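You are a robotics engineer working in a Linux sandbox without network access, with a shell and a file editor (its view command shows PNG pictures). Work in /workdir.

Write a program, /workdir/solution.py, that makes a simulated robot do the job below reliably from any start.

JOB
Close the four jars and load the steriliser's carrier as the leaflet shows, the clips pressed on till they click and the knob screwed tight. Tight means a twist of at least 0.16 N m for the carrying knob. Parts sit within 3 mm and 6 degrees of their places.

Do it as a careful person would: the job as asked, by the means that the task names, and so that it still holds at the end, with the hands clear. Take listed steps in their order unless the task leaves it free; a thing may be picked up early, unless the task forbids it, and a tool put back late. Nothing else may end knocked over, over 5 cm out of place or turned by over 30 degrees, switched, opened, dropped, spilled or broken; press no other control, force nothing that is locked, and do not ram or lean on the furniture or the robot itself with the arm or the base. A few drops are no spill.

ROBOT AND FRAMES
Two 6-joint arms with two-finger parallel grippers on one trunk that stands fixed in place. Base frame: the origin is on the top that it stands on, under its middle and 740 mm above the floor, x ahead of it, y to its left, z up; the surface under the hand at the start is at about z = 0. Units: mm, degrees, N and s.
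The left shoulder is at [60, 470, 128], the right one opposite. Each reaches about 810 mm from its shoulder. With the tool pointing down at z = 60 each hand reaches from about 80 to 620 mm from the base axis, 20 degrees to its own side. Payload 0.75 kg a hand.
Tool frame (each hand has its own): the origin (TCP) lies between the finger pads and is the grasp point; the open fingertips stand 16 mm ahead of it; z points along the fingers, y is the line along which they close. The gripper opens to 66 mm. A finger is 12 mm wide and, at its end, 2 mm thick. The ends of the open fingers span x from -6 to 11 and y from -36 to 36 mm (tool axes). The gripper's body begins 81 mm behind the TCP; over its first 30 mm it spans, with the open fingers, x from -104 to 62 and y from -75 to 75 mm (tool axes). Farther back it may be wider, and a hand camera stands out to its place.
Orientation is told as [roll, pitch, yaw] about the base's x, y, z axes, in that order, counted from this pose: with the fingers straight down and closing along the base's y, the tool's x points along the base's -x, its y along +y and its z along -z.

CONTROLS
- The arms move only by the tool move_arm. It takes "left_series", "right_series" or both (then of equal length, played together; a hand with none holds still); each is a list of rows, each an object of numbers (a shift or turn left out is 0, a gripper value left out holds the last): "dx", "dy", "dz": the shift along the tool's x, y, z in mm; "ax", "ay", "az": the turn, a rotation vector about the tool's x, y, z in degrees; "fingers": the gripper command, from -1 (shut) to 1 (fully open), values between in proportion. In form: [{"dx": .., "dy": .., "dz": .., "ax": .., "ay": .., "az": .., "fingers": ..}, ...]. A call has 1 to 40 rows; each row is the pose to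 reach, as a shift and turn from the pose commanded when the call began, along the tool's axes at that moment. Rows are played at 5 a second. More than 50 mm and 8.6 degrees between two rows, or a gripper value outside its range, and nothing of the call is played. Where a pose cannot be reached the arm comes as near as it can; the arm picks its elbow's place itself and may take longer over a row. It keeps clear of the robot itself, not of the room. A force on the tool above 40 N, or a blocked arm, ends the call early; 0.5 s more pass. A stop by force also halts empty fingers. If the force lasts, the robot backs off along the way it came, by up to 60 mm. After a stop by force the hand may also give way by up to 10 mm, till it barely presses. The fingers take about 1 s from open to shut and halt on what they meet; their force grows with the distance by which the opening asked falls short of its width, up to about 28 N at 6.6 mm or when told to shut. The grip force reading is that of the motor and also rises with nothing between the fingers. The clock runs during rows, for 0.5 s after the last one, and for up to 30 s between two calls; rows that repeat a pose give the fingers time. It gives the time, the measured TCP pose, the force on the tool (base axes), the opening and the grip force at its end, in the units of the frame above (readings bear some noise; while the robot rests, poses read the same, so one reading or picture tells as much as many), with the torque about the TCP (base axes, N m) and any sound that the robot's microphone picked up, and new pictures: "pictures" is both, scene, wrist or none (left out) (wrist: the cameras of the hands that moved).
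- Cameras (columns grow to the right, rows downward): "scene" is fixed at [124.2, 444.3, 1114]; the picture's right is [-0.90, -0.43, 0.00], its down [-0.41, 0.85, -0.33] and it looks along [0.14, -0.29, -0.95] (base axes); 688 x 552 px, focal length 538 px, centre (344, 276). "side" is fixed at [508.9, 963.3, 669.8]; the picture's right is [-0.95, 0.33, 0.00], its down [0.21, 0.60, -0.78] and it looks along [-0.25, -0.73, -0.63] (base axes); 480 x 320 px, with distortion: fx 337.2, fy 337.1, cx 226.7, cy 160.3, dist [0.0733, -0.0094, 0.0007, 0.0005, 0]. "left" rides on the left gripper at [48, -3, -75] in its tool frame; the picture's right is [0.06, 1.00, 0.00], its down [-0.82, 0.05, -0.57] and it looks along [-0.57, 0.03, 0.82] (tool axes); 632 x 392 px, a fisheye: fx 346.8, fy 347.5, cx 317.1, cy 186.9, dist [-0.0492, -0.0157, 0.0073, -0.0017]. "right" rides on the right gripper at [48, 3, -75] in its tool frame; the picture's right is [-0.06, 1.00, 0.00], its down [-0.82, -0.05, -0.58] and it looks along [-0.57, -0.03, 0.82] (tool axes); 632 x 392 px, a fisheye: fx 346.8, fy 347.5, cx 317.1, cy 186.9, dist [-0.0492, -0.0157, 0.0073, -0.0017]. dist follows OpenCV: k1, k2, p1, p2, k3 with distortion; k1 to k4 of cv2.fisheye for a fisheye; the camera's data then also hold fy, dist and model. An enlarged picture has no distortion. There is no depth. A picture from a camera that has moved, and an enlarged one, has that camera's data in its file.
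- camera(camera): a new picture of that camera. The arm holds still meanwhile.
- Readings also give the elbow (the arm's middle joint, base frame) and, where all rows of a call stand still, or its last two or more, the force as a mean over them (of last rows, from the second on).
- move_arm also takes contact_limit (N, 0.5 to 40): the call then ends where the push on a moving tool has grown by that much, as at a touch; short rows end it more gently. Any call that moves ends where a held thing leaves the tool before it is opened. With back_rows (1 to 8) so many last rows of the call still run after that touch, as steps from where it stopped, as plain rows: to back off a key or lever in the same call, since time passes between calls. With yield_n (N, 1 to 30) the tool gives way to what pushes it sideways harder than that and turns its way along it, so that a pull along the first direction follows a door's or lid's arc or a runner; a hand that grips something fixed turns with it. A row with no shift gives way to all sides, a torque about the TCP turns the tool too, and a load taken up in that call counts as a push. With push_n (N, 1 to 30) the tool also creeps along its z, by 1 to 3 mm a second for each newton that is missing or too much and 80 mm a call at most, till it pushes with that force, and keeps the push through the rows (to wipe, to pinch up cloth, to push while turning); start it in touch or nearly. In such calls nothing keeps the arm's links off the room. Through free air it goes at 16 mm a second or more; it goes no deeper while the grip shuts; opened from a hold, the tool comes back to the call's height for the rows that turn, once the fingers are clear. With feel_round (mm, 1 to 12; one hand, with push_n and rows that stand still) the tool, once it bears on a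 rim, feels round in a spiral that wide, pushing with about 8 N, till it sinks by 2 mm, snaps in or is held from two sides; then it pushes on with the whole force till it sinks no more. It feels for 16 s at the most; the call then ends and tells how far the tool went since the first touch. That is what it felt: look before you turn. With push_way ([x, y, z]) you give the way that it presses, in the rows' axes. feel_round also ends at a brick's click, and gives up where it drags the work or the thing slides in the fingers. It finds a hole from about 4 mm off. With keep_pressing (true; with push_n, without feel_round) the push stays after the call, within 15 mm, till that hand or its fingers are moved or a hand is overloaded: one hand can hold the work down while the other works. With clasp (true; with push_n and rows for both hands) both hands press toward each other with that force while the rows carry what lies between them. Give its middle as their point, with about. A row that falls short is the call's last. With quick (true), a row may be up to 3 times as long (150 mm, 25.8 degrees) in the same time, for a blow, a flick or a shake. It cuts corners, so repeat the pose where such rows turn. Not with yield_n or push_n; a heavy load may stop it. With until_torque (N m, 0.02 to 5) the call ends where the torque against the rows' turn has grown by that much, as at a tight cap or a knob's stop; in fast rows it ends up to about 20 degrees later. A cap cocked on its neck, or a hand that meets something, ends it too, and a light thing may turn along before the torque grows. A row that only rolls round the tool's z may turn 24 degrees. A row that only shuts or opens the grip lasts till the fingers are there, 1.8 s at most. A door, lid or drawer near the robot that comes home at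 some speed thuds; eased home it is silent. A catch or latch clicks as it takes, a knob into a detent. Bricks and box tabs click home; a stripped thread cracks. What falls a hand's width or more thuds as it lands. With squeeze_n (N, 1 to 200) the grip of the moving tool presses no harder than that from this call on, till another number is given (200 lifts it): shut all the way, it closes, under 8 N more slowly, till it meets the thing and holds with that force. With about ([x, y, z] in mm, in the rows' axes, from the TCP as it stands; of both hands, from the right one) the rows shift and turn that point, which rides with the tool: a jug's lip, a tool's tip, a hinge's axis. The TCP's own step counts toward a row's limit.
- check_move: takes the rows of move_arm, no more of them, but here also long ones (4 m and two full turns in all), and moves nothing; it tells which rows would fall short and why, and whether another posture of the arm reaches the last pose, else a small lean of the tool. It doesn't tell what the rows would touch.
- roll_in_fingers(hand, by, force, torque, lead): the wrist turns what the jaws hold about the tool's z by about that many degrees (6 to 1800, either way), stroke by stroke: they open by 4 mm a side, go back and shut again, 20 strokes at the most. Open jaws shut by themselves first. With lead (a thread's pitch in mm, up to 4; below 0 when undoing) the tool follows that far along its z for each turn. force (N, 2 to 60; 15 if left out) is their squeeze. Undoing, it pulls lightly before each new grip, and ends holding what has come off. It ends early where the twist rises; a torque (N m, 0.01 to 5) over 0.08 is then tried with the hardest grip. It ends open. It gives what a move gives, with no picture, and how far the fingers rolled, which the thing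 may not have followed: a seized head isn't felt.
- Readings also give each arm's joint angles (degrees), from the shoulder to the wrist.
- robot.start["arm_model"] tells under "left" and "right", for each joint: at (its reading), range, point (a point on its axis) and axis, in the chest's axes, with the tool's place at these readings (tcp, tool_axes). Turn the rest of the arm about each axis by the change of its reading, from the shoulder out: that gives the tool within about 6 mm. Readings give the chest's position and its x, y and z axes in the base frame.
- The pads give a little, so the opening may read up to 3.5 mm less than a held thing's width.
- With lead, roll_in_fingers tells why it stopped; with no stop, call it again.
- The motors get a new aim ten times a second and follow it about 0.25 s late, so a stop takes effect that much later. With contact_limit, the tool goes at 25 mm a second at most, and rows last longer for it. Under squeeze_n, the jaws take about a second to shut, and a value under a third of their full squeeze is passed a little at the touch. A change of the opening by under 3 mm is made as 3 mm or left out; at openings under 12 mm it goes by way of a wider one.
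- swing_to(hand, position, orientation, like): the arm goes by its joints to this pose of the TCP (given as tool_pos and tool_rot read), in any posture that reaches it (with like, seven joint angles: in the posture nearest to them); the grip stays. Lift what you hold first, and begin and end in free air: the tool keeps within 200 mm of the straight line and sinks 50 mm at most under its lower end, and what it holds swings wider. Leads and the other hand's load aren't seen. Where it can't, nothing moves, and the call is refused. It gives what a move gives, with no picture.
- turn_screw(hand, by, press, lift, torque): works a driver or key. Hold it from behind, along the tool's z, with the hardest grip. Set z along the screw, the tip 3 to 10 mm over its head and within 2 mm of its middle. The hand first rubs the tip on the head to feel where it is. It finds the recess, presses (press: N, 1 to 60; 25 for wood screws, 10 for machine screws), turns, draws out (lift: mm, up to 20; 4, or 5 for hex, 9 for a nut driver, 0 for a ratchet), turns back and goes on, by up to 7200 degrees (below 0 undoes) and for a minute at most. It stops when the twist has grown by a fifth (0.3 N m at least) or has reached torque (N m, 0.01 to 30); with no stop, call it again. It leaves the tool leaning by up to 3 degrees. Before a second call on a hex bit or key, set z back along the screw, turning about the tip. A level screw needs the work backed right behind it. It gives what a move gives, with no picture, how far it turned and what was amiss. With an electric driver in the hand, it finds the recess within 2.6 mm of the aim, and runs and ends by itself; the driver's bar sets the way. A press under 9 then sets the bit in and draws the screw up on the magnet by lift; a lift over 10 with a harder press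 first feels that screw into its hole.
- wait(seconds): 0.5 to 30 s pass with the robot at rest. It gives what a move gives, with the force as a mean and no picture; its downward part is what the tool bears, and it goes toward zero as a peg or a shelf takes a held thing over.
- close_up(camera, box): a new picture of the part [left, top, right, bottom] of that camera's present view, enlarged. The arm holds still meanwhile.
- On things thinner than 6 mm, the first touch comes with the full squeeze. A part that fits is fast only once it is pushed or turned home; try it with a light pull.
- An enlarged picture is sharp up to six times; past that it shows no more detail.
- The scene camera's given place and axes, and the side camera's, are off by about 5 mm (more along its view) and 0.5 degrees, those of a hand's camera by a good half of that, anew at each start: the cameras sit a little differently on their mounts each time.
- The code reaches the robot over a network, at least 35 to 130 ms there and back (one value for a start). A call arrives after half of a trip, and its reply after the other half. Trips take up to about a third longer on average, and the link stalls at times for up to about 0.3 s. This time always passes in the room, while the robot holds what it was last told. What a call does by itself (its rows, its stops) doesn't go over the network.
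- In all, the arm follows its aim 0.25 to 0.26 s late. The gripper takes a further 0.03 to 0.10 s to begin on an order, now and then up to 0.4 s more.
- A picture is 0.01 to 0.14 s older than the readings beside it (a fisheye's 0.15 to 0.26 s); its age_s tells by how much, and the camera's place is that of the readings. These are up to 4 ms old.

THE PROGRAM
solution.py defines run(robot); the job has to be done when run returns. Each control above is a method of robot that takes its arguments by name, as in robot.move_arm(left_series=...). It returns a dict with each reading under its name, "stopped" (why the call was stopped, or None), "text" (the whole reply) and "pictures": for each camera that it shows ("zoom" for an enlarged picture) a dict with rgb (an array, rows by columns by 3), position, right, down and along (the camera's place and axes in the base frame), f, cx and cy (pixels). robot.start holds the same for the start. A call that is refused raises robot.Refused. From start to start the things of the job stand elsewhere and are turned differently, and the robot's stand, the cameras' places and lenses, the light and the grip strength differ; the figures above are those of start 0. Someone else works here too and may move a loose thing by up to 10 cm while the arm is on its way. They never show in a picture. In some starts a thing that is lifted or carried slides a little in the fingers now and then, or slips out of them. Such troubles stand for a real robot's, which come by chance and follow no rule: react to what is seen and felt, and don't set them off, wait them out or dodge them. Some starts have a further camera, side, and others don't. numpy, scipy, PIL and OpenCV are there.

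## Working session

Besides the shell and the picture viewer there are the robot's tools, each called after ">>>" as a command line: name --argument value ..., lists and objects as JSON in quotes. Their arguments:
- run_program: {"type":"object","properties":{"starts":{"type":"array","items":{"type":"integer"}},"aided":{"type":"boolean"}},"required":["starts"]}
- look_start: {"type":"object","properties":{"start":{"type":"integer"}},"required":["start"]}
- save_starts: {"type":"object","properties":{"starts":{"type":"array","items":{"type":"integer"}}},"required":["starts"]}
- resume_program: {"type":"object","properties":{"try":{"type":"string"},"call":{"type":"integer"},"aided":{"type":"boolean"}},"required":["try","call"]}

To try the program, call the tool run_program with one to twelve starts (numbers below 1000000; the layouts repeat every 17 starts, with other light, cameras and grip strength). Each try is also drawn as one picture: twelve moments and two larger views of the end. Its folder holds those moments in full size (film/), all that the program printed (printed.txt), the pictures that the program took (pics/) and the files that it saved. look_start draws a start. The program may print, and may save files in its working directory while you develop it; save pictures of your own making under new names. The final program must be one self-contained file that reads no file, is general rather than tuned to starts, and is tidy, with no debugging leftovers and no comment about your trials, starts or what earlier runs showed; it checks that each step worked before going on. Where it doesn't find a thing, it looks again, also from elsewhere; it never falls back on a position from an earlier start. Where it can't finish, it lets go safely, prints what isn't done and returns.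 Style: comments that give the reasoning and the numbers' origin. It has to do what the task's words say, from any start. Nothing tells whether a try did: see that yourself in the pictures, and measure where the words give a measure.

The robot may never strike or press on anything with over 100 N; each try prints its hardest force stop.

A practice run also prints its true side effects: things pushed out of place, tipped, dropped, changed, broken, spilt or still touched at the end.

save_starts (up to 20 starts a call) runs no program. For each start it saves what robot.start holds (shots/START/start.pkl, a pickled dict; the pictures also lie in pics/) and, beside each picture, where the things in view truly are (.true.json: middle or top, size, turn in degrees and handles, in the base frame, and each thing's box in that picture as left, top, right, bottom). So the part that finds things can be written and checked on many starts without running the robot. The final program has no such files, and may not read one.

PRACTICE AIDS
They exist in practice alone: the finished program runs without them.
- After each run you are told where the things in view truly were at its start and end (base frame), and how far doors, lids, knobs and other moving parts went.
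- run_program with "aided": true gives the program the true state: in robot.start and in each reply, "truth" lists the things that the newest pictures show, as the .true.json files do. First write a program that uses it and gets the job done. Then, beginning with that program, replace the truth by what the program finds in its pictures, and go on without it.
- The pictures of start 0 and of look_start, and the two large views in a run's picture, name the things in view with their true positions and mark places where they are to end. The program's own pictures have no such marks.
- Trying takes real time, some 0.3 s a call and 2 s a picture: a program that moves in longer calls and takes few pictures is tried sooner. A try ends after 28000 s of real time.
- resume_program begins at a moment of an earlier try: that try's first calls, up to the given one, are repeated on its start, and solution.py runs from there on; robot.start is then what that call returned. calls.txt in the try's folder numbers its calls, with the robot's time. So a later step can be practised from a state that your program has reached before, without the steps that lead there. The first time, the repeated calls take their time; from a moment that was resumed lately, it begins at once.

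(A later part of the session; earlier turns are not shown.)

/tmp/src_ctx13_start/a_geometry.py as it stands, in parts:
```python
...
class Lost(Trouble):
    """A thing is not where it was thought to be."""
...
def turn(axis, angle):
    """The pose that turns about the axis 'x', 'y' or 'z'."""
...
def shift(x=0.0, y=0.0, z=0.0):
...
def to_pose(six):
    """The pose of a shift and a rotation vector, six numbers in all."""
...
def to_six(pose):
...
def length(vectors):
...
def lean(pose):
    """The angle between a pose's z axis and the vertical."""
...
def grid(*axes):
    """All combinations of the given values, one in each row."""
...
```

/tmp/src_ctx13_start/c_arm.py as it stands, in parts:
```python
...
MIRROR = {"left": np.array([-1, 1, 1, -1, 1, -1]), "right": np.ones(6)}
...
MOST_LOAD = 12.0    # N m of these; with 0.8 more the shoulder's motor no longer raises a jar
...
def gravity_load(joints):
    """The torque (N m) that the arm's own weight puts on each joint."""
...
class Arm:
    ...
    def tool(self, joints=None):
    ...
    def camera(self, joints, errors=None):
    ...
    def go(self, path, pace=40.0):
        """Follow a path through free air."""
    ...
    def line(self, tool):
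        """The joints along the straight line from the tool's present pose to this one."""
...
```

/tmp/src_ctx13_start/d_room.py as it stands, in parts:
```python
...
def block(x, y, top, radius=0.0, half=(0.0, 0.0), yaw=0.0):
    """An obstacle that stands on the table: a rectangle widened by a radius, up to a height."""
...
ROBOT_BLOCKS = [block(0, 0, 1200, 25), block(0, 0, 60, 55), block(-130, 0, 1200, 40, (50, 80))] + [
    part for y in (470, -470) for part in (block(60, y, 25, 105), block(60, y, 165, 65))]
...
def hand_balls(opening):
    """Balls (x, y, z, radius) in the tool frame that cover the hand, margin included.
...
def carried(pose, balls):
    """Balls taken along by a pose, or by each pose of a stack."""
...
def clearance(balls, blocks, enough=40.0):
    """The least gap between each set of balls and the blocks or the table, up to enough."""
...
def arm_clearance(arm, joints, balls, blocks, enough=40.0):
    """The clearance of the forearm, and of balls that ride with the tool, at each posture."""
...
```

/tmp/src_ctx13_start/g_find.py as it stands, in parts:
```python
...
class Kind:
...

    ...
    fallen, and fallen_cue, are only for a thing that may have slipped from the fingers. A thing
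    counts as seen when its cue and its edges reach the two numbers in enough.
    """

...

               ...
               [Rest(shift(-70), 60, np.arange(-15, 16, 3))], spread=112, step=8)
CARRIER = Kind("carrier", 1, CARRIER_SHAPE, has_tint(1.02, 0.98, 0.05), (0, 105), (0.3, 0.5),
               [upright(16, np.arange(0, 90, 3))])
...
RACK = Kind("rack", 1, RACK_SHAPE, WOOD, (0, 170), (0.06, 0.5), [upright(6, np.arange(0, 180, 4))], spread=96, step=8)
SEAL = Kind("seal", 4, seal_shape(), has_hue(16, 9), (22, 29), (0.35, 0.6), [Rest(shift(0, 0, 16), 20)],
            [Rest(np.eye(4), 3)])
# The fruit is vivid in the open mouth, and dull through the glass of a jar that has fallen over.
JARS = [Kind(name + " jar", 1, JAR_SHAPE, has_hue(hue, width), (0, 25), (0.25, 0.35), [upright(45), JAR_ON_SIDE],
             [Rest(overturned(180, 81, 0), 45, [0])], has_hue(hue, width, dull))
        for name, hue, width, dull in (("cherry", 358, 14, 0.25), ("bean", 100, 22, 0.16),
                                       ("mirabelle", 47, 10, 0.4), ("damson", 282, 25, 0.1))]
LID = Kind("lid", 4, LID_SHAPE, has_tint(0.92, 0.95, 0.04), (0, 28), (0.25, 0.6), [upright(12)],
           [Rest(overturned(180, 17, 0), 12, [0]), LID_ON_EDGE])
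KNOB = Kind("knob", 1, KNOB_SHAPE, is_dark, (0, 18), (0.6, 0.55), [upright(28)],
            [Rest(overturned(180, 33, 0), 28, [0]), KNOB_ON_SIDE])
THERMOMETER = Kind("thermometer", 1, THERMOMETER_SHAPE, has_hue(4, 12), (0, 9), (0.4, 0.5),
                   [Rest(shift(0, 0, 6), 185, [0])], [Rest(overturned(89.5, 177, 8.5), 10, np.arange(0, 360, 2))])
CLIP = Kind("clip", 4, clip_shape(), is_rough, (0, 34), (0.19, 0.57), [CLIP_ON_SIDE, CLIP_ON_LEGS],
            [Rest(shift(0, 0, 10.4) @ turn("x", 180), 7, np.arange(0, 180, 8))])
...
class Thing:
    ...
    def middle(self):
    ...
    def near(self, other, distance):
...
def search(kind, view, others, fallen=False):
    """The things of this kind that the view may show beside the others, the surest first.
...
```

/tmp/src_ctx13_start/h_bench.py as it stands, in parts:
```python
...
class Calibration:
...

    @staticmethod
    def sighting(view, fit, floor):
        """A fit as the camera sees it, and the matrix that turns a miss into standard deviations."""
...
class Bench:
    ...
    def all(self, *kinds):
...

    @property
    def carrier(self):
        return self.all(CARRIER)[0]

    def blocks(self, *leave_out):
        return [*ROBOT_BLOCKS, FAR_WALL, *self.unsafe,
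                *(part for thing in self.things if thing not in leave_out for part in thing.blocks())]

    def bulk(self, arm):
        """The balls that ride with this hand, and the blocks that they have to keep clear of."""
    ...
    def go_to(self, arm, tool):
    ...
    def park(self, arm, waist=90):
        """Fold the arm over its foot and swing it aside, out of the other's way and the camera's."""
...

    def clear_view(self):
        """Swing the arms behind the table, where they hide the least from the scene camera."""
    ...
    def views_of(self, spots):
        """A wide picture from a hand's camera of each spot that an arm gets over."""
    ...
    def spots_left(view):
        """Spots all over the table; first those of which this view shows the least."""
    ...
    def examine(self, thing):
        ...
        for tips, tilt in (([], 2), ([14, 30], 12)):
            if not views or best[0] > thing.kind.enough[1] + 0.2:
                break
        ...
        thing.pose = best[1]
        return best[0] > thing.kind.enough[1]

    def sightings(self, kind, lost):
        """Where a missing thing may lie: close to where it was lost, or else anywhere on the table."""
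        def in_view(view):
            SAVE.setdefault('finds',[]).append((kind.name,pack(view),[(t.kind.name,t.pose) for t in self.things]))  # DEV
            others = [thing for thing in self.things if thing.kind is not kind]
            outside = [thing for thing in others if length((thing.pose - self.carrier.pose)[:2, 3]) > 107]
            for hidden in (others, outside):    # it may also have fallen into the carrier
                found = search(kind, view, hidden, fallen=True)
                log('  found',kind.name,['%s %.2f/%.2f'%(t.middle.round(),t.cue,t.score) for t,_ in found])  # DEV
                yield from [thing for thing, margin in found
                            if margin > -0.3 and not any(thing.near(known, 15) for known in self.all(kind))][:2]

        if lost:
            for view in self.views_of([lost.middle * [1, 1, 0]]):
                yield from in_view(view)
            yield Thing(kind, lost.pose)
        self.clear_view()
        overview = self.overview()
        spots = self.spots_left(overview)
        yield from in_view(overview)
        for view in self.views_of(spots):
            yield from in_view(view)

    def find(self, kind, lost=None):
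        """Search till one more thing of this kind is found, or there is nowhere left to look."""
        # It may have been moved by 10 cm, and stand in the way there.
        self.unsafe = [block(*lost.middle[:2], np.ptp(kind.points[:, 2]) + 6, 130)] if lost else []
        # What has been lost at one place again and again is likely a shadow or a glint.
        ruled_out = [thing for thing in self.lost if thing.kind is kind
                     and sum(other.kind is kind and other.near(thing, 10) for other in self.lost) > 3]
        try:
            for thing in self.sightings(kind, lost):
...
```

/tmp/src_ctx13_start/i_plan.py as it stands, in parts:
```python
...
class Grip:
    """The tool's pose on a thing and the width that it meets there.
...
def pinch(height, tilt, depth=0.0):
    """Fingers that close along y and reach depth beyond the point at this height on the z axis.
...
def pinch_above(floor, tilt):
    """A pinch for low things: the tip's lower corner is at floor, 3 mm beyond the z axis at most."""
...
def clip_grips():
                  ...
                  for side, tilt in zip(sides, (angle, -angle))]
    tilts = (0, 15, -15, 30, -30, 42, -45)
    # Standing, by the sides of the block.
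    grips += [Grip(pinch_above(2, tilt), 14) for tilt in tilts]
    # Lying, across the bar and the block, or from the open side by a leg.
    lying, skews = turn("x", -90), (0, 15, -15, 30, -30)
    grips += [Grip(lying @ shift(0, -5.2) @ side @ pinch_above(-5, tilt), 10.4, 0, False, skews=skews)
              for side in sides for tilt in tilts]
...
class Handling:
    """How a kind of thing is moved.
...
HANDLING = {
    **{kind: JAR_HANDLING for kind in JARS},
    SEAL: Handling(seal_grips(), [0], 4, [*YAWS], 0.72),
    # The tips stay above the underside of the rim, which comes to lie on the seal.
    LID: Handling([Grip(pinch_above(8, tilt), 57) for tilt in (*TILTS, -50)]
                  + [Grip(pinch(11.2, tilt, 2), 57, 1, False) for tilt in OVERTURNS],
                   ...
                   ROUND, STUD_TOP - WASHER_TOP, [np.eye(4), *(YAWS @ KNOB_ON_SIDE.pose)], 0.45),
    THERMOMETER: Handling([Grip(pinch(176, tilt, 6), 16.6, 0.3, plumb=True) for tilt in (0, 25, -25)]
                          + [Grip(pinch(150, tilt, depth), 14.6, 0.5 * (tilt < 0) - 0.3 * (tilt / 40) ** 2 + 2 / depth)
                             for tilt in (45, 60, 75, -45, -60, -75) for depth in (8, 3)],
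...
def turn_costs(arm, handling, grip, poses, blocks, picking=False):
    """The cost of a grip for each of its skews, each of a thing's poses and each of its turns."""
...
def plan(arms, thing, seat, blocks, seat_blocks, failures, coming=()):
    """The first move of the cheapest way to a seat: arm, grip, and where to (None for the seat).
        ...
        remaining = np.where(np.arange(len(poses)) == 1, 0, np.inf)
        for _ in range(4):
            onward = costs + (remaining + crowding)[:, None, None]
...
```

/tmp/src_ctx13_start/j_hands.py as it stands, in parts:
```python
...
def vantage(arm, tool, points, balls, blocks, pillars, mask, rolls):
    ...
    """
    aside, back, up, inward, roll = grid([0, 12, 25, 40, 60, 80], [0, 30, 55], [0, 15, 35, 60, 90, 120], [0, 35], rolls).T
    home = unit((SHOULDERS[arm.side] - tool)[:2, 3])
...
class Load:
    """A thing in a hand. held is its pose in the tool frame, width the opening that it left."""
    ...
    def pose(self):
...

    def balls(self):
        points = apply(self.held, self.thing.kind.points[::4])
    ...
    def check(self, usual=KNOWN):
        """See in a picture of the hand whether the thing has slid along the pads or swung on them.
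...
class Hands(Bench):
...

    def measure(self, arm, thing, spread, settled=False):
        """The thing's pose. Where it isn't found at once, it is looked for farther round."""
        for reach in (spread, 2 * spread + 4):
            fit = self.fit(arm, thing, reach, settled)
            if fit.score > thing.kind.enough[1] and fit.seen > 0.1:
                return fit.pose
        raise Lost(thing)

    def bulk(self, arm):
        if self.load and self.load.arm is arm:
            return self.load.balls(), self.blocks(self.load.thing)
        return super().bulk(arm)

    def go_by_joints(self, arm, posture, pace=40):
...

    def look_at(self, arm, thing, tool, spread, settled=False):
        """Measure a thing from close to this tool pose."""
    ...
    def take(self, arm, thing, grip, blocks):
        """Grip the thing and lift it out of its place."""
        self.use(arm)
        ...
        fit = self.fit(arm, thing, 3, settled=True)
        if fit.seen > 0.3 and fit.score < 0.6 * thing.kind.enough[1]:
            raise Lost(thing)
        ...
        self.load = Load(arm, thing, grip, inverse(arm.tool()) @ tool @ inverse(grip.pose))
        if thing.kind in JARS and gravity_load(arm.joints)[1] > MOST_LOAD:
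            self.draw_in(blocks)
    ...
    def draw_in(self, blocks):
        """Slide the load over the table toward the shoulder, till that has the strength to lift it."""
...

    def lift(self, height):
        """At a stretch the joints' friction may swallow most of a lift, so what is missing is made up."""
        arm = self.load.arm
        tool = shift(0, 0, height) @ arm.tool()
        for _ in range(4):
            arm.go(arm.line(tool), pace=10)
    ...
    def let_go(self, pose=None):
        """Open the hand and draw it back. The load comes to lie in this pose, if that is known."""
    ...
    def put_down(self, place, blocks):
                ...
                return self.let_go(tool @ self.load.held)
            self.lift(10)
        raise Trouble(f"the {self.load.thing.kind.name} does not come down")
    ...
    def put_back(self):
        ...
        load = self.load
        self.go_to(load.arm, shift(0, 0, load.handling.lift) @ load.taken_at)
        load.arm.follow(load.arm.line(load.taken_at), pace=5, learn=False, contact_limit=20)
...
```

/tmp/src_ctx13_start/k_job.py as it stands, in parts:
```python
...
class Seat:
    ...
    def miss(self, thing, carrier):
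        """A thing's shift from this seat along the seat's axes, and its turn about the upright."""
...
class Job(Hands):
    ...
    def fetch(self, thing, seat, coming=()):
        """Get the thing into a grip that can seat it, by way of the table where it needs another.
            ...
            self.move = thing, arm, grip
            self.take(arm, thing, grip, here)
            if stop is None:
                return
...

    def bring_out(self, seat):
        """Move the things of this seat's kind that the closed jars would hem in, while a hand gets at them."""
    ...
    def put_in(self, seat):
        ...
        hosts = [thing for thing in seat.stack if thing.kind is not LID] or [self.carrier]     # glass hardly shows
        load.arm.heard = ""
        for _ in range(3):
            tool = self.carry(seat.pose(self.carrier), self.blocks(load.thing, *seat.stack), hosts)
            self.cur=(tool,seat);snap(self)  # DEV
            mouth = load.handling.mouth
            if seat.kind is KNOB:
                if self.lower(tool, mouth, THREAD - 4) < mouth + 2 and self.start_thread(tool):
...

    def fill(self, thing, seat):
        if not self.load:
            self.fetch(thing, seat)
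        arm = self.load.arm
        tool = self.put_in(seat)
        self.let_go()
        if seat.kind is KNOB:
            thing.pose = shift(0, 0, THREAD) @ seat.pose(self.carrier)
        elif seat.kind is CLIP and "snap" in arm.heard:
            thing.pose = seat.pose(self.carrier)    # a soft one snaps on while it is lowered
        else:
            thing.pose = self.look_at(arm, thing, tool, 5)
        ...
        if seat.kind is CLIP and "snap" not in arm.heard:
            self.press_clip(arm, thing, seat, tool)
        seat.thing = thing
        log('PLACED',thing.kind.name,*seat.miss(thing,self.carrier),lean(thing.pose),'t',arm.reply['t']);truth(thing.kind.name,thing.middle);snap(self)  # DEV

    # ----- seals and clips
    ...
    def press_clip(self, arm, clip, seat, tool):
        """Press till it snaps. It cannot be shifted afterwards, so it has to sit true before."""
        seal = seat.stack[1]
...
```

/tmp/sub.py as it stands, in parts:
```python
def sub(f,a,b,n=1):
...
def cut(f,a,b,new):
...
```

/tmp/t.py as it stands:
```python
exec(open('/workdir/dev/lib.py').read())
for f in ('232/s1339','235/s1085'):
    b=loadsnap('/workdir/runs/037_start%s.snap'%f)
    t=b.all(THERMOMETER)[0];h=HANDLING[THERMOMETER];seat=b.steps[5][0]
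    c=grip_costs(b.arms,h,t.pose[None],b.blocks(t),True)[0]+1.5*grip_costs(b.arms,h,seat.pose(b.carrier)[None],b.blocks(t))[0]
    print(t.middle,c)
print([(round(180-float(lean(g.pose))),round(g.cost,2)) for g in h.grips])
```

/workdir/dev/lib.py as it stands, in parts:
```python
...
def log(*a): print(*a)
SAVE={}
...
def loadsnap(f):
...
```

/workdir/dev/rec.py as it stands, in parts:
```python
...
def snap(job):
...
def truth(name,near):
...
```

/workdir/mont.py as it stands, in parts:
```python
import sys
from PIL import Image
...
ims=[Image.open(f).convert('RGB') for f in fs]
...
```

```bash
cd /workdir && python3 - <<'E'
exec(open('dev/sub.py').read())
# thresholds for close looks
sub('g_find.py','''    counts as seen when its cue and its edges reach the two numbers in enough.
''','''    counts as seen when its cue and its edges reach the first two numbers in enough. The third is
    for the edges in a close look, where chance fits do worse, but mirroring steel and glass too.
''')
sub('g_find.py','(0, 105), (0.3, 0.5),','(0, 105), (0.3, 0.5, 0.5),')
sub('g_find.py','(22, 29), (0.35, 0.6),','(22, 29), (0.35, 0.6, 0.48),')
sub('g_find.py','(0, 25), (0.25, 0.35),','(0, 25), (0.25, 0.35, 0.35),')
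sub('g_find.py','(0, 28), (0.25, 0.6),','(0, 28), (0.25, 0.6, 0.6),')
sub('g_find.py','(0, 18), (0.6, 0.55),','(0, 18), (0.6, 0.55, 0.55),')
sub('g_find.py','(0, 9), (0.4, 0.5),','(0, 9), (0.4, 0.5, 0.56),')
sub('g_find.py','(0, 34), (0.19, 0.57),','(0, 34), (0.19, 0.57, 0.48),')
sub('h_bench.py','best[0] > thing.kind.enough[1] + 0.2:','best[0] > thing.kind.enough[2] + 0.2:')
sub('h_bench.py','return best[0] > thing.kind.enough[1]','return best[0] > thing.kind.enough[2]')
cut('j_hands.py','    def measure(self','    def bulk','''    def measure(self, arm, thing, spread, settled=False):
        """The thing's pose. Where it isn't clearly found at once, it is looked for farther round."""
        fit = self.fit(arm, thing, spread, settled)
        if fit.seen < 0.1:      # hidden, which is no sign that it has gone
            return thing.pose
        if fit.score < thing.kind.enough[2] + 0.1:
            wider = self.fit(arm, thing, 2 * spread + 4, settled)
            fit = wider if wider.seen > 0.1 and wider.score > fit.score + 0.03 else fit
        if fit.score < thing.kind.enough[2]:
            raise Lost(thing)
        return fit.pose

''')
sub('j_hands.py','fit.score < 0.6 * thing.kind.enough[1]','fit.score < 0.7 * thing.kind.enough[2]')
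sub('j_hands.py','grid([0, 12, 25, 40, 60, 80], [0, 30, 55], [0, 15, 35, 60, 90, 120], [0, 35], rolls).T','grid([0, 12, 25, 40, 60, 80, 130], [0, 30, 55], [0, 15, 35, 60, 90, 120],\n                                         [0, 35], rolls).T')
# grips
sub('i_plan.py','''    THERMOMETER: Handling([Grip(pinch(176, tilt, 6), 16.6, 0.3, plumb=True) for tilt in (0, 25, -25)]
''','''    # Held by its cap, it hides its own foot and the tube from the camera, so the stem is preferred.
    THERMOMETER: Handling([Grip(pinch(176, tilt, 6), 16.6, 0.8 + (tilt < 0), plumb=True) for tilt in (0, 25, -25)]
''')
sub('i_plan.py','''    tilts = (0, 15, -15, 30, -30, 42, -45)
    # Standing, by the sides of the block.
    grips += [Grip(pinch_above(2, tilt), 14) for tilt in tilts]
''','''    tilts, skews = (0, 15, -15, 30, -30, 42, -45, -52), (0, 15, -15, 30, -30)
    # Standing, by the sides of the block.
    grips += [Grip(pinch_above(2, tilt), 14, skews=skews if abs(tilt) > 40 else (0,)) for tilt in tilts]
''')
sub('i_plan.py','''    lying, skews = turn("x", -90), (0, 15, -15, 30, -30)
''','''    lying = turn("x", -90)
''')
# a loaded arm is not swung away
cut('h_bench.py','    def clear_view','    def use','''    def stow(self, arm):
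        """Swing the arm behind the table, where it hides the least from the scene camera."""
        self.park(arm, 155)
        arm.go([[arm.joints[0], -15, 100, 0, 95, 0]])

    def clear_view(self):
        for arm in sorted(self.arms, key=lambda arm: arm in self.parked):
            self.stow(arm)

''')
sub('j_hands.py','''    def look_at(self, arm, thing, tool''','''    def stow(self, arm):
        """A load is not swung out over the floor; it waits over the place that it came from."""
        if self.load and self.load.arm is arm:
            self.go_to(arm, self.load.raised)
        else:
            super().stow(arm)

    def look_at(self, arm, thing, tool''')
sub('j_hands.py','''    def balls(self):''','''    @property
    def raised(self):
        """The tool's pose with the thing lifted clear of where it was taken."""
        return shift(0, 0, self.handling.lift) @ self.taken_at

    def balls(self):''')
sub('j_hands.py','self.go_to(load.arm, shift(0, 0, load.handling.lift) @ load.taken_at)','self.go_to(load.arm, load.raised)')
# take / raise_load
sub('j_hands.py','"""Grip the thing and lift it out of its place."""','"""Measure the thing, and close the fingers on it."""')
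cut('j_hands.py','        if thing.kind in JARS and gravity_load','    @staticmethod\n    def close_in','''
    def raise_load(self, blocks):
        load = self.load
        if load.thing.kind in JARS and gravity_load(load.arm.joints)[1] > MOST_LOAD:
            self.draw_in(blocks)
        self.lift(load.raised)
        load.check(Load.NEW)    # only now does it hang by the grip, and show if it tips

''')
sub('j_hands.py','''    def lift(self, height):''','''    def lift(self, tool):''')
sub('j_hands.py','''        tool = shift(0, 0, height) @ arm.tool()
        for _ in range(4):''','''        for _ in range(4):''')
sub('j_hands.py','self.lift(10)','self.lift(shift(0, 0, 10) @ self.load.arm.tool())')
sub('k_job.py','''            self.take(arm, thing, grip, here)
''','''            arm.heard = ""
            self.take(arm, thing, grip, here)
            if thing.kind is CLIP and under and self.snaps_on():
                return self.let_go(seat.pose(self.carrier))
            self.raise_load(here)
''')
sub('k_job.py','''    def bring_out(self''','''    def snaps_on(self):
        """A clip that is to be set straight may snap on as it is gripped, and would carry its jar off."""
        load, arm = self.load, self.load.arm
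        self.lift(shift(0, 0, 10) @ load.taken_at)
        if "snap" in arm.heard:
            arm.go(arm.line(load.taken_at), pace=5)
        return "snap" in arm.heard

    def bring_out(self''')
cut('k_job.py','    def fill(self','        arm = self.load.arm\n        tool = self.put_in','''    def fill(self, thing, seat):
        if not self.load:
            self.fetch(thing, seat)
        if self.load:
            self.mount(thing, seat)
        seat.thing = thing
        log('PLACED',thing.kind.name,*seat.miss(thing,self.carrier),lean(thing.pose),'t',max(a.reply['t'] for a in self.arms));truth(thing.kind.name,thing.middle);snap(self)  # DEV

    def mount(self, thing, seat):
        """Put the held thing into its seat, see that it sits true, and press it home if it needs that."""
''')
sub('k_job.py','''            self.press_clip(arm, thing, seat, tool)
        seat.thing = thing
        log('PLACED',thing.kind.name,*seat.miss(thing,self.carrier),lean(thing.pose),'t',arm.reply['t']);truth(thing.kind.name,thing.middle);snap(self)  # DEV
''','''            self.press_clip(arm, thing, seat, tool)
''')
sub('k_job.py','"""Press till it snaps. It cannot be shifted afterwards, so it has to sit true before."""','"""Press till it snaps. That centres it, but only from close by, and it cannot be turned afterwards."""')
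# fewer phantoms
cut('h_bench.py','        def in_view(view):','    def find(self','''        others = [thing for thing in self.things if thing.kind is not kind]
        outside = [thing for thing in others if length((thing.pose - self.carrier.pose)[:2, 3]) > 107]

        def in_view(view, hidden, doubt):
            SAVE.setdefault('finds',[]).append((kind.name,pack(view),[(t.kind.name,t.pose) for t in self.things]))  # DEV
            found = search(kind, view, hidden, fallen=True)
            log('  found',kind.name,['%s %.2f/%.2f'%(t.middle.round(),t.cue,t.score) for t,_ in found])  # DEV
            return [thing for thing, margin in found
                    if margin > -doubt and not any(thing.near(known, 25) for known in self.all(kind))][:2]

        # It may also have fallen into the carrier, but the glints there pass for much, so that comes last.
        close = list(self.views_of([lost.middle * [1, 1, 0]] if lost else []))
        for view in close:
            yield from in_view(view, others, 0.3)
        if lost:
            yield Thing(kind, lost.pose)
        self.clear_view()
        overview = self.overview()
        spots = self.spots_left(overview)
        yield from in_view(overview, others, 0.2)
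        for view in [*close, overview]:
            yield from in_view(view, outside, 0.3)
        for view in self.views_of(spots):
            yield from in_view(view, others, 0.2)
            yield from in_view(view, outside, 0.05)

''')
E
python3 /tmp/t.py | tail -5; cat > /tmp/t2.py <<'E'
exec(open('/workdir/dev/lib.py').read())
b=loadsnap('/workdir/runs/037_start223/s0126.snap')
clip=min(b.all(CLIP),key=lambda t:length(t.middle-[585,-33,7]))
clip.pose=to_pose(np.array([664.5,-14.7,5.91,51.13,-95.99,-92.39]));print(clip.middle)
seat=b.steps[3][0]
t=time.time()
try: print(plan(b.arms,clip,seat.pose(b.carrier),b.blocks(clip),b.blocks(clip),[])[2])
except Exception as e: print(e)
print(time.time()-t)
for g,gr in enumerate(HANDLING[CLIP].grips):
  for a in b.arms:
    c=turn_costs(a,HANDLING[CLIP],gr,clip.pose[None],None,True).min();d=turn_costs(a,HANDLING[CLIP],gr,clip.pose[None],b.blocks(clip),True).min()
    if c<9: print(a.side,g,c,d)
E
python3 /tmp/t2.py
```

```text
[ 578.92 -204.87   98.01] [[ inf  inf  inf  inf  inf  inf  inf  inf  inf  inf  inf  inf  inf  inf  inf]
 [ inf 1.66 2.76 1.   1.52 1.43 1.94 2.   2.52 1.59 2.11 2.05 2.57 2.65 3.16]]
[ 346.04 -271.52   98.01] [[ inf  inf  inf  inf  inf  inf  inf  inf  inf  inf  inf  inf  inf  inf  inf]
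 [ inf 1.54 2.71 0.96 1.48 1.41 1.93 1.98 2.51 1.6  2.12 2.06 2.58 2.64 3.16]]
[(0, 0.8), (25, 0.8), (25, 1.8), (45, -0.13), (45, 0.29), (60, -0.42), (60, -0.01), (75, -0.8), (75, -0.39), (45, 0.37), (45, 0.79), (60, 0.08), (60, 0.49), (75, -0.3), (75, 0.11)]
[673.93 -21.52   6.38]
plan [('right', 31, 52, [153.0, -275.0]), ('right', 5, 45, [110.0, 120.0]), ('left', 12, 30, [439.0, 9.0])] 7.34
[[  -0.87   -0.      0.5   153.  ]
 [   0.5    -0.      0.87 -274.8 ]
 [   0.      1.      0.      7.  ]
 [   0.      0.      0.      1.  ]]
1.4765675067901611
right 31 1.337107670042388 1.418307935979398
```

```bash
cd /workdir && show(){ echo "== $1"; awk -F'[][]' -v a=$2 -v b=$3 '$2>=a && $2<=b' runs/037_start$1/out.txt | cut -c1-250; }; show 225 622 642; show 227 345 369; show 227 484 495; show 229 728 742
```

```text
== 225
[622]   settle [0.03 0.31 0.31]
[623]   down 4.2 [ 0.35 -0.05  4.23] [1.3, -0.9, 3.8] None None
[624]   down -1.5 [0.4  0.39 1.03] [2.7, -2.6, 11.0] None None
[629] measure lid moved [ 0.02  0.35  0.28 -0.01  0.07  0.07] score 0.93 seen 1.00
[629] LET GO lid [-0.81  0.35  0.89] 0.19138785475183973 0.1123208072434644
[629]    truth glass lid [320.0, 54.0, 95.0] 144.0 0 [87.0, 104.0]
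[629] PLACED lid [-0.81  0.35  0.89] 0.19138785475183973 0.1123208072434644 t 1014.8
[629]    truth glass lid [320.0, 54.0, 95.0] 144.0 0 [87.0, 104.0]
[629] plan [('left', 2, 10, [409.0, 46.0])] 1.18
[633] measure lid moved [-0.9  -0.29  0.25  0.14 -0.03  0.43] score 0.94 seen 1.00
[636]   settle [-0.13 -0.16  0.39]
[638] measure lid moved [ 0.    0.11 -0.29 -0.07  0.01 -0.61] score 0.94 seen 1.00
[639] REFUSED swing_to it found no way there; nothing moved
[640]   in 8 [ 1.25  1.86 11.58]
== 227
[347] measure seal moved [ 4.28  1.83 -0.92 -0.22  0.56  0.44] score 0.98 seen 1.00
[350]   settle [ 0.42 -0.31 -0.31]
[352] measure seal moved [-0.1   0.01  0.05 -0.01 -0.05  0.07] score 0.97 seen 0.79
[353]   in 8 [-0.16  0.9   1.4 ]
[354]   in 0 [-0.09 -0.36 -0.31]
[355] gripped 8.8 33.3 skew 0
[356]   lift [-0.25 -0.64  0.13]
[358] in hand seal [-0.28  0.27  0.04 -0.03  0.11 -0.15] score 0.98 0.98 seen 0.62 open 8.8 slide [ 0.01 -0.37 -1.02  0.04  0.21  0.02] 
[363] measure mirabelle jar moved [-0.82  0.25 -0.64 -0.3  -0.43 -1.2 ] score 0.65 seen 0.81
[367] in hand seal [-0.01  0.1   0.05 -0.05 -0.04  0.05] score 0.97 0.98 seen 0.62 open 8.8 slide [ 0.02 -0.32 -0.99 -0.01  0.17  0.08] 
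[368] TROUBLE the right hand has met something ['  File "solution.py", line 534, in settle', '    ~~~~~~~~~~~~~~~^^^^^^^^^^^^^^^^^^^^^^^^^^^^^', '    raise Trouble(f"the {self.side} hand has met something")']
== 227
[484] in hand seal [ 0.27  0.46  0.13 -0.03  0.2   0.29] score 0.98 0.98 seen 0.63 open 8.8 slide [-0.16 -0.02 -1.27 -0.18  0.1   0.35] 
[489] measure mirabelle jar moved [ 0.31 -0.07 -0.64 -0.31 -0.37 -1.17] score 0.61 seen 0.81
[493] in hand seal [-1.2  -0.25  1.34  0.08 -2.4  -0.2 ] score 0.97 0.98 seen 0.68 open 8.8 slide [-0.06 -0.14 -0.96 -0.11 -2.3   0.15] 
[494] TROUBLE the right hand has met something ['  File "solution.py", line 534, in settle', '    ~~~~~~~~~~~~~~~^^^^^^^^^^^^^^^^^^^^^^^^^^^^^', '    raise Trouble(f"the {self.side} hand has met something")']
== 229
[734] measure clip moved [ 0.99  0.33 -1.72 -0.07 -0.13  0.43] score 0.71 seen 1.00
[737]   settle [-0.37  0.96 -0.06]
[739] measure clip moved [ 0.06  0.01  0.4   0.21 -0.2   0.17] score 0.77 seen 1.00
[740]   in 8 [0.1  0.48 0.16]
[741]   in 0 [ 0.09 -3.63  5.14]
```

```bash
cd /workdir && cat dev/calls.py; python3 - <<'E'
exec(open('dev/lib.py').read())
def dump(run,side,lo,hi):
    s,calls,SV=load('runs/'+run);print(run)
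    for i in range(lo-1,hi):
        n,k,r=calls[i]
        if isinstance(r,dict) and side+'_tool_pos' in r:
            print(' ',i+1,n,r['t'],'cmd',np.round(k.get('position',[0]),1),np.round(k.get('like',[0]),1),'at',r[side+'_tool_pos'],r[side+'_tool_rot'],r[side+'_joint angles'],r[side+'_wrist_force'],r.get('stopped'))
        else: print(' ',i+1,n,{a:np.round(b,1).tolist() for a,b in k.items() if a in('position','orientation','like')},r if isinstance(r,tuple) else '')
dump('037_start225','left',634,641)
dump('037_start227','right',360,368)
dump('037_start227','right',490,494)
dump('037_start229','right',736,741)
E
```

```text
exec(open('dev/lib.py').read())
st,calls,S=load('runs/'+sys.argv[1]);side=sys.argv[2];name=sys.argv[3]
for i in range(int(sys.argv[4])-1,int(sys.argv[5])):
    n,k,r=calls[i]
    if not isinstance(r,dict) or side+'_tool_pos' not in r: print(i+1,n,r if not isinstance(r,dict) else '');continue
    rows=k.get(side+'_series')
    j=[t for t in r.get('truth') or [] if name in t['name']]
    print(i+1,n,len(rows) if rows else '',r[side+'_tool_pos'],r[side+'_tool_rot'],np.array(r[side+'_joint angles'])[[0,1,3,4,5,6]],r[side+'_wrist_force'],r[side+'_grip_width'],r['stopped'] and r['stopped'][:18],r.get('heard') or '',j and j[0]['centre'])
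    if rows and len(sys.argv)>6: print('     ',np.array([[x[a] for a in ('dx','dy','dz','ax','ay','az')] for x in rows])[:int(sys.argv[6])].round(1).tolist())
037_start225
  634 move_arm 1024.0 cmd [0] [0] at [224.3, 479.1, 54.2] [-0.3, -9.4, -133.3] [-9.7, -20.8, 0.0, 147.3, 6.1, 61.3, -146.4] [0.9, 0.3, 5.4] None
  635 swing_to 1024.9 cmd [225.9 477.9  55.6] [ -10.2  -21.7    0.   147.6    7.1   60.9 -146. ] at [224.8, 478.2, 53.6] [0.2, -9.4, -132.1] [-10.0, -21.0, 0.0, 147.6, 6.7, 60.9, -145.7] [7.0, 0.5, -0.1] None
  636 swing_to 1025.8 cmd [223.4 478.6  46.5] [  -9.5  -20.1    0.   148.5    6.1   59.1 -146.7] at [223.2, 478.4, 47.4] [0.0, -9.1, -133.2] [-9.6, -20.4, 0.0, 148.5, 6.3, 59.2, -146.5] [0.5, 1.2, 5.0] None
  637 wait 1026.9 cmd [0] [0] at [223.0, 478.5, 46.4] [0.0, -9.2, -133.5] [-9.6, -20.1, 0.0, 148.6, 6.3, 59.1, -146.8] [0.6, 0.1, 4.4] None
  638 close_up {} 
  639 swing_to {'position': [222.3, 475.5, 33.4], 'orientation': [0.1, -9.1, -133.3], 'like': [-8.8, -18.2, 0.0, 150.2, 6.8, 55.3, -146.4]} ('refused', 'it found no way there; nothing moved')
  640 move_arm 1028.3 cmd [0] [0] at [222.9, 478.7, 44.8] [0.0, -9.1, -133.5] [-9.6, -19.9, 0.0, 148.8, 6.3, 58.5, -146.9] [0.6, 0.1, 4.7] None
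  641 swing_to 1029.1 cmd [225.6 479.   46.7] [  -9.7  -20.2    0.   148.4    6.4   58.6 -147.1] at [222.7, 478.6, 44.5] [0.0, -9.2, -133.6] [-9.7, -19.8, 0.0, 148.8, 6.4, 58.5, -147.0] [-2.8, -0.4, -0.2] None
037_start227
  360 move_arm 614.2 cmd [0] [0] at [189.6, -51.3, 185.2] [8.2, 4.4, 32.8] [68.6, 14.6, 0.0, 79.3, 9.3, 84.8, 35.3] [-4.0, -8.2, -2.0] None
  361 move_arm 619.1 cmd [0] [0] at [321.8, 35.0, 150.1] [1.0, 36.3, -46.2] [50.7, 40.2, 0.0, 51.3, 36.1, 83.7, 94.6] [-5.3, -5.7, -0.1] None
  362 wait 620.2 cmd [0] [0] at [321.9, 35.0, 150.1] [1.0, 36.3, -46.2] [50.7, 40.2, 0.0, 51.3, 36.1, 83.7, 94.6] [-5.4, -5.4, -0.1] None
  363 close_up {} 
  364 move_arm 623.6 cmd [0] [0] at [252.3, 69.3, 225.8] [0.8, 37.0, -39.8] [58.4, 44.4, 0.0, 29.2, 36.8, 97.4, 106.3] [-4.1, -6.6, -2.2] None
  365 move_arm 626.7 cmd [0] [0] at [319.8, 81.4, 115.5] [3.1, 37.1, -43.9] [53.6, 51.4, 0.0, 37.6, 36.5, 83.2, 96.7] [4.6, 9.1, 11.8] None
  366 wait 627.8 cmd [0] [0] at [319.7, 81.4, 115.5] [3.1, 37.1, -43.9] [53.6, 51.4, 0.0, 37.6, 36.5, 83.2, 96.7] [3.2, 9.4, 12.4] None
  367 close_up {} 
  368 swing_to 629.0 cmd [331.8  69.4 104.9] [52.4 51.7  0.  38.2 34.9 84.1 97.6] at [319.7, 81.3, 115.4] [3.2, 37.0, -43.9] [53.7, 51.2, 0.0, 37.8, 36.4, 83.1, 96.6] [8.9, 17.9, 13.9] None
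037_start227
  490 move_arm 850.8 cmd [0] [0] at [251.3, 69.1, 224.0] [0.3, 37.0, -40.0] [58.5, 44.4, 0.0, 29.6, 36.9, 97.5, 106.3] [-3.8, -4.4, -2.0] None
  491 move_arm 853.9 cmd [0] [0] at [318.9, 81.8, 114.6] [3.5, 37.2, -43.0] [53.7, 51.5, 0.0, 37.5, 36.7, 83.3, 95.9] [6.4, 12.8, 10.8] None
  492 wait 855.0 cmd [0] [0] at [318.9, 81.7, 114.4] [3.5, 37.2, -43.0] [53.7, 51.5, 0.0, 37.6, 36.7, 83.3, 95.9] [5.4, 12.0, 10.7] None
  493 close_up {} 
  494 swing_to 856.2 cmd [333.4  69.4 103.2] [51.5 51.6  0.  39.8 38.  83.1 95.9] at [318.5, 82.1, 115.0] [3.5, 39.3, -43.3] [53.2, 50.9, 0.0, 39.4, 38.9, 82.2, 94.8] [9.1, 19.3, 16.8] None
037_start229
  736 swing_to 1131.8 cmd [ 115.4 -130.2   98. ] [83.9 40.1  0.  56.2  2.7 64.6 -7.5] at [59.8, -639.7, 277.7] [-0.2, -0.2, -90.4] [-89.9, -34.9, 0.0, 111.6, -0.2, 103.2, 0.4] [0.2, 1.4, -0.5] None
  737 swing_to 1132.7 cmd [ 111.  -135.6   76.6] [84.7 42.9  0.  54.9  1.7 63.9 -8.4] at [59.8, -639.7, 277.7] [-0.2, -0.2, -90.4] [-89.9, -34.9, 0.0, 111.6, -0.2, 103.2, 0.4] [0.2, 1.3, -1.9] None
  738 wait 1133.8 cmd [0] [0] at [59.8, -639.7, 277.8] [-0.2, -0.2, -90.4] [-89.9, -34.9, 0.0, 111.6, -0.2, 103.2, 0.4] [-0.2, 1.6, -1.6] None
  739 close_up {} 
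  740 swing_to 1134.8 cmd [ 111.4 -140.    63.3] [84.6 44.5  0.  54.5  1.9 62.6 -8.4] at [59.8, -639.8, 277.8] [-0.2, -0.2, -90.4] [-89.9, -34.9, 0.0, 111.5, -0.2, 103.2, 0.4] [-0.1, 0.5, -2.4] None
  741 swing_to 1135.6 cmd [ 110.7 -142.7   55.5] [84.6 45.3  0.  54.6  2.3 61.4 -8.4] at [59.8, -639.8, 277.8] [-0.2, -0.2, -90.4] [-89.9, -34.9, 0.0, 111.5, -0.2, 103.2, 0.4] [-0.2, 1.2, -0.8] None
```

```bash
cd /workdir && python3 - <<'E'
exec(open('dev/lib.py').read())
b=loadsnap('runs/037_start227/s0368.snap');a=b.arms[1];L=b.load
print('carrier',to_six(b.carrier.pose),'tool',to_six(a.tool()),'goal',to_six(a.tool(a.goal)),'load',L.pose[:3,3])
for j in (a.joints,a.goal):
  for t in b.things:
    if t is L.thing: continue
    for part in t.blocks():
        g=arm_clearance(a,j,hand_balls(L.width),[part]);
        if g<25:
            B=carried(a.tool(j),hand_balls(L.width));k=np.argmin([clearance(x[None],[part]) for x in B])
            print(t.kind.name,part,g,hand_balls(L.width)[k])
  print([arm_clearance(a,j,hand_balls(L.width),[p]) for p in ROBOT_BLOCKS])
s,calls,SV=load('runs/037_start227')
for t in calls[366][2]['truth']: print(t['name'],t['centre'],t['tilt'])
for i in range(360,385):
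    n,k,r=calls[i]
    if isinstance(r,dict) and 'right_elbow' in r: print(i+1,r['right_elbow'],r['left_elbow'],r['left_tool_pos'],r['right_tool_pos'],r['right_wrist_force'],r['right_wrist_torque'])
E
grep -E "plan|PLACED|TROUBLE" runs/037_start227/out.txt | sed -n 9,28p | cut -c1-140; cd runs/037_start227; python3 ../../mont.py /tmp/a.png 3 0.7 v0363* v0367* v0493*
```

```text
carrier [336.93  49.51   0.    -0.    -0.   -91.56] tool [ 314.3    71.98  125.56  -54.12 -131.    -22.34] goal [ 322.35   64.9   107.49  -56.07 -130.56  -20.36] load [281.29 105.79 113.98]
carrier [336.93  49.51   0.     0.     0.     9.   135.  ] -1.2497768946176224 [-13.24   7.17 -22.     2.19]
carrier [336.93  49.51   0.     0.     0.     4.   147.  ] 1.1252560912410594 [-16.88   8.05 -34.     2.62]
mirabelle jar [292.24  96.42   0.     0.     0.    28.64  90.73] 20.564366423343227 [-1.7  -6.25 16.    0.8 ]
[np.float64(40.0), np.float64(40.0), np.float64(40.0), np.float64(40.0), np.float64(40.0), np.float64(40.0), np.float64(40.0)]
carrier [336.93  49.51   0.     0.     0.     9.   135.  ] -3.534476699668054 [ -5.76  -7.17 -22.     2.19]
carrier [336.93  49.51   0.     0.     0.     4.   147.  ] 1.465523300331946 [ -5.76  -7.17 -22.     2.19]
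seal [406.38 -24.6    0.     0.     0.     7.    93.22] 21.643617656762615 [-101.  -11. -110.   18.]
seal [289.37   5.33   0.     0.     0.    28.6   92.58] 24.834842516682265 [ -9.59 -15.89 -10.     1.75]
seal [314.31  28.44   0.     0.     0.     7.    92.58] 17.30874037760598 [ -9.59 -15.89 -10.     1.75]
mirabelle jar [292.24  96.42   0.     0.     0.    28.64  90.73] 6.211480651010926 [ 3.25 -4.4  16.    0.8 ]
[np.float64(40.0), np.float64(40.0), np.float64(40.0), np.float64(40.0), np.float64(40.0), np.float64(40.0), np.float64(40.0)]
jar carrier [345.0, 53.0, 74.0] 0
cherry jar [393.0, 98.0, 53.0] 0
rubber seal [217.0, -149.0, 18.0] 0
glass lid [371.0, 255.0, 9.0] 0
bean jar [391.0, 4.0, 53.0] 0
rubber seal [294.0, 105.0, 116.0] 2
glass lid [56.0, 232.0, 9.0] 0
mirabelle jar [300.0, 100.0, 53.0] 0
rubber seal [396.0, 0.0, 92.0] 0
glass lid [397.0, 444.0, 9.0] 0
damson jar [298.0, 7.0, 53.0] 0
rubber seal [302.0, 11.0, 92.0] 0
glass lid [302.0, 503.0, 9.0] 0
preserving thermometer [591.0, -75.0, 98.0] 0
spring clip [165.0, -36.0, 7.0] 90
spring clip [378.0, -176.0, 7.0] 90
361 [210.8, -284.8, 318.8] [59.8, 344.0, 407.0] [58.0, 636.5, 275.5] [321.8, 35.0, 150.1] [-5.3, -5.7, -0.1] [-0.2, 0.02, 0.06]
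362 [210.8, -284.8, 318.8] [59.8, 344.0, 407.0] [58.0, 636.5, 275.5] [321.9, 35.0, 150.1] [-5.4, -5.4, -0.1] [-0.17, -0.01, 0.07]
364 [192.0, -255.1, 300.8] [59.8, 344.0, 407.0] [58.0, 636.5, 275.5] [252.3, 69.3, 225.8] [-4.1, -6.6, -2.2] [0.04, -0.09, -0.07]
365 [221.1, -251.1, 269.0] [59.8, 344.0, 407.0] [58.0, 636.5, 275.5] [319.8, 81.4, 115.5] [4.6, 9.1, 11.8] [-0.33, -0.04, 0.24]
366 [221.1, -251.1, 269.0] [59.8, 344.0, 407.0] [58.0, 636.5, 275.5] [319.7, 81.4, 115.5] [3.2, 9.4, 12.4] [-0.45, -0.09, 0.23]
368 [220.9, -252.1, 269.1] [59.8, 344.0, 407.0] [58.0, 636.6, 275.5] [319.7, 81.3, 115.4] [8.9, 17.9, 13.9] [-0.39, -0.01, 0.34]
369 [221.0, -251.9, 269.9] [59.8, 344.0, 407.0] [58.0, 636.5, 275.5] [319.7, 81.2, 115.3] [7.3, 17.1, 13.9] [-0.34, -0.06, 0.34]
370 [177.0, -293.0, 348.1] [59.8, 344.0, 407.0] [58.0, 636.5, 275.5] [280.8, 40.6, 209.3] [10.6, 15.5, 3.7] [-0.02, 0.13, 0.02]
371 [93.8, -363.0, 412.0] [59.8, 344.0, 407.0] [58.0, 636.5, 275.5] [193.1, -59.8, 238.1] [2.5, 10.0, 2.5] [0.12, 0.04, 0.01]
372 [60.2, -475.1, 433.8] [59.8, 344.0, 407.0] [58.0, 636.5, 275.5] [172.5, -180.9, 280.4] [0.6, 6.8, 1.7] [0.23, 0.05, 0.14]
373 [54.9, -410.0, 427.9] [59.8, 344.0, 407.0] [58.0, 636.5, 275.5] [173.0, -221.0, 40.5] [-1.4, 0.2, 3.3] [-0.18, -0.12, -0.16]
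374 [54.0, -397.1, 425.1] [59.8, 344.0, 407.0] [58.0, 636.5, 275.5] [171.4, -220.0, 28.0] [-1.6, -0.7, 10.1] [-0.16, -0.3, -0.23]
375 [53.8, -396.0, 425.1] [59.8, 344.0, 407.0] [58.0, 636.5, 275.5] [170.6, -219.5, 26.7] [0.0, 2.8, 2.9] [-0.11, -0.18, -0.08]
376 [52.1, -415.1, 428.9] [59.8, 344.0, 407.0] [58.0, 636.5, 275.5] [155.5, -220.3, 47.3] [1.1, -1.2, -7.1] [0.13, 0.14, 0.17]
377 [52.1, -415.1, 428.9] [59.8, 344.0, 407.0] [58.0, 636.5, 275.5] [155.3, -219.6, 48.0] [1.0, 0.8, -5.6] [0.1, 0.07, 0.12]
378 [93.0, -400.1, 424.0] [59.8, 344.0, 407.0] [58.0, 636.5, 275.5] [224.5, -148.3, 117.8] [-2.8, -6.0, -2.3] [0.2, -0.18, 0.05]
379 [93.0, -400.1, 424.0] [59.8, 344.0, 407.0] [58.0, 636.5, 275.5] [224.5, -148.2, 118.0] [-3.5, -5.8, -1.8] [0.19, -0.15, 0.03]
381 [89.0, -381.0, 419.1] [59.8, 344.0, 407.0] [58.0, 636.5, 275.5] [182.3, -143.2, 55.6] [-0.1, 1.2, 3.9] [-0.19, 0.11, -0.04]
382 [88.9, -380.2, 419.0] [59.8, 344.0, 407.0] [58.0, 636.5, 275.5] [183.4, -141.7, 56.0] [-2.3, -5.8, -1.0] [0.26, -0.04, -0.04]
383 [91.1, -377.1, 418.0] [59.8, 344.0, 407.0] [58.0, 636.5, 275.5] [184.4, -142.2, 50.3] [0.1, 1.2, 4.2] [-0.25, -0.03, 0.06]
384 [91.1, -377.1, 418.0] [59.8, 344.0, 407.0] [58.0, 636.5, 275.5] [183.9, -143.0, 48.6] [1.0, 2.9, 2.7] [-0.27, 0.0, 0.04]
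[246] plan [('right', 2, 20, [383.0, 1.0])] 1.55
[296] PLACED seal [ 0.72 -0.04  0.96] -0.33966902627039985 0.9112710475052311 t 514.7
[296] plan [('right', 65, 0, [289.0, 3.0])] 1.76
[343] PLACED seal [1.22 0.87 0.74] -0.6014388332317822 0.07332974812202417 t 582.9
[343] plan [('right', 4, 40, [291.0, 98.0])] 2.47
[368] TROUBLE the right hand has met something ['  File "solution.py", line 534, in settle', '    ~~~~~~~~~~~~~~~^^^^^^^^^^^^^^^^^^^^^^^^^^^
[376] plan [('right', 0, 0, [110.0, 120.0]), ('left', 0, 0, [385.0, 95.0])] 2.39
[403] plan [('left', 0, 0, [385.0, 95.0])] 1.09
[464] PLACED seal [-0.16 -0.68  0.83] 0.055995598402773794 0.4264847087740341 t 794.5
[464] plan [('right', 4, 40, [290.0, 98.0])] 2.47
[494] TROUBLE the right hand has met something ['  File "solution.py", line 534, in settle', '    ~~~~~~~~~~~~~~~^^^^^^^^^^^^^^^^^^^^^^^^^^^
[502] plan [('right', 0, 0, [110.0, 120.0]), ('left', 0, 0, [291.0, 98.0])] 2.52
[531] plan [('left', 0, 0, [291.0, 98.0])] 1.21
[578] PLACED seal [-0.3  -0.11  0.88] 2.4513879948104886 0.19419733870959405 t 998.2
[578] plan [('left', 0, 0, [290.0, 99.0])] 1.07
[608] PLACED lid [ 0.14 -0.05  0.86] 0.610234848178834 0.06564975829675072 t 1031.8
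[608] plan [('left', 0, 0, [385.0, 94.0])] 1.08
[638] PLACED lid [-3.18 -1.28  0.84] -0.020013026721059646 0.061838447029460446 t 1068.4
[638] plan [('left', 0, 0, [289.0, 5.0])] 1.1
[668] PLACED lid [ 0.68 -0.21  0.78] 1.0650195550366348 0.07085489222777079 t 1105.9
```

View /tmp/a.png

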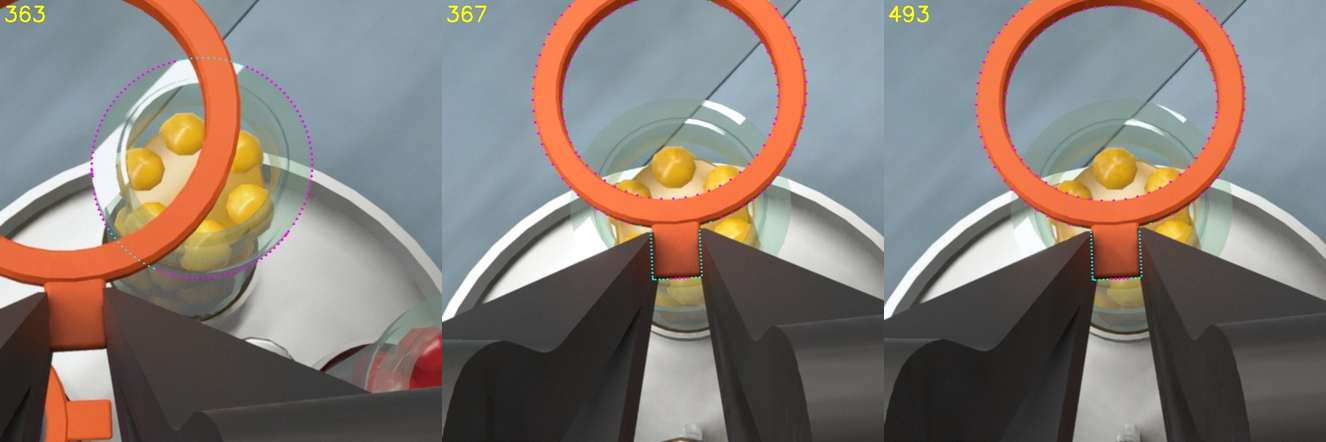

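```bash
cd /workdir && python3 - <<'E'
exec(open('dev/lib.py').read())
f=sorted(glob.glob('runs/037_start225/s064*.snap'))[0]
b=loadsnap(f);a=b.arms[0]
j=np.array([-8.8, -18.2, 150.2, 6.8, 55.3, -146.4])*MIRROR['left']
for jj in (j,np.array([-9.6, -20.4,  148.5, 6.3, 59.2, -146.5])*MIRROR['left']):
  print([float(arm_clearance(a,jj,hand_balls(66),[p],99).round(1)) for p in ROBOT_BLOCKS], [float(clearance(carried(a.tool(jj),hand_balls(66)[24:]),[p],99).round(1)) for p in ROBOT_BLOCKS])
  B=carried(a.tool(jj),hand_balls(66));print(np.min(np.hypot(B[:,0]-60,B[:,1]-470)-B[:,3]), B[np.argmin(np.hypot(B[:,0]-60,B[:,1]-470)-B[:,3])])
E
python3 dev/calls.py 037_start229 left clip 735 744; grep -E "plan" runs/037_start229/out.txt | awk -F'[][]' '$2>=700 && $2<=760' | cut -c1-150;  grep -c REFUSED runs/03[3-7]*/out.txt | grep -v ":0"; cd runs/037_start229; python3 ../../mont.py /tmp/a.png 3 0.7 v0734* v0739* $(ls v07[45]*|head -1)
```

```text
[15.4, 15.4, 15.4, 15.4, 15.4, 15.4, 15.4] [30.0, 30.0, 30.0, 23.4, 21.1, 30.0, 30.0]
86.1156931382256 [154.07 425.38 159.1   18.  ]
[29.4, 29.4, 29.4, 29.4, 21.8, 29.4, 29.4] [44.0, 44.0, 44.0, 32.7, 21.8, 44.0, 44.0]
85.98277578086659 [155.23 428.24 172.96  18.  ]
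735 move_arm 2 [112.5, -129.4, 70.1] [0.6, -16.6, -92.4] [84.5 43.  55.6  1.8 64.9 -8.4] [-1.4, 14.8, -2.3] 27.0 None  [433.0, -124.0, 7.0]
736 swing_to  [113.8, -127.9, 73.2] [-0.4, -16.9, -90.9] [84.1 42.4 56.2  2.6 64.7 -7.7] [1.9, -18.0, -0.6] 27.0 None  [433.0, -124.0, 7.0]
737 swing_to  [111.4, -130.7, 66.6] [0.6, -16.8, -92.4] [84.6 43.4 55.7  1.8 64.2 -8.3] [-1.1, 14.5, 0.0] 27.0 None  [433.0, -124.0, 7.0]
738 wait  [111.4, -131.1, 66.6] [0.7, -16.9, -92.4] [84.6 43.4 55.7  1.8 64.2 -8.3] [-1.0, 11.7, 0.9] 27.0 None  [433.0, -124.0, 7.0]
739 close_up 
740 swing_to  [111.9, -134.9, 53.3] [0.7, -16.7, -92.4] [84.6 45.1 55.1  1.8 63.2 -8.4] [-0.7, 13.5, 1.4] 27.0 None  [433.0, -124.0, 7.0]
741 swing_to  [112.0, -140.6, 50.7] [0.7, -18.3, -92.3] [84.6 45.5 55.2  2.  61.2 -8.4] [0.2, -2.1, 3.3] 27.0 None  [433.0, -124.0, 7.0]
742 move_arm 3 [111.7, -140.3, 49.8] [0.6, -18.2, -92.3] [84.6 45.6 55.2  2.  61.2 -8.4] [0.6, 1.8, 2.7] 27.0 None  [433.0, -124.0, 7.0]
743 move_arm 14 [111.9, -132.0, 76.7] [0.6, -18.4, -92.4] [84.4 42.  56.6  2.1 63.2 -8.6] [0.8, -14.6, -1.9] 27.0 None  [433.0, -124.0, 7.0]
744 move_arm 3 [112.2, -131.8, 77.2] [0.6, -18.4, -92.4] [84.4 41.9 56.6  2.1 63.2 -8.6] [1.3, -13.5, -1.9] 27.0 None  [433.0, -124.0, 7.0]
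[724] plan [('left', 10, 15, [421.0, 21.0])] 1.3
[743] plan [('left', 10, 15, [424.0, 114.0])] 1.61
runs/036_start204/out.txt:7
runs/037_start225/out.txt:1
```

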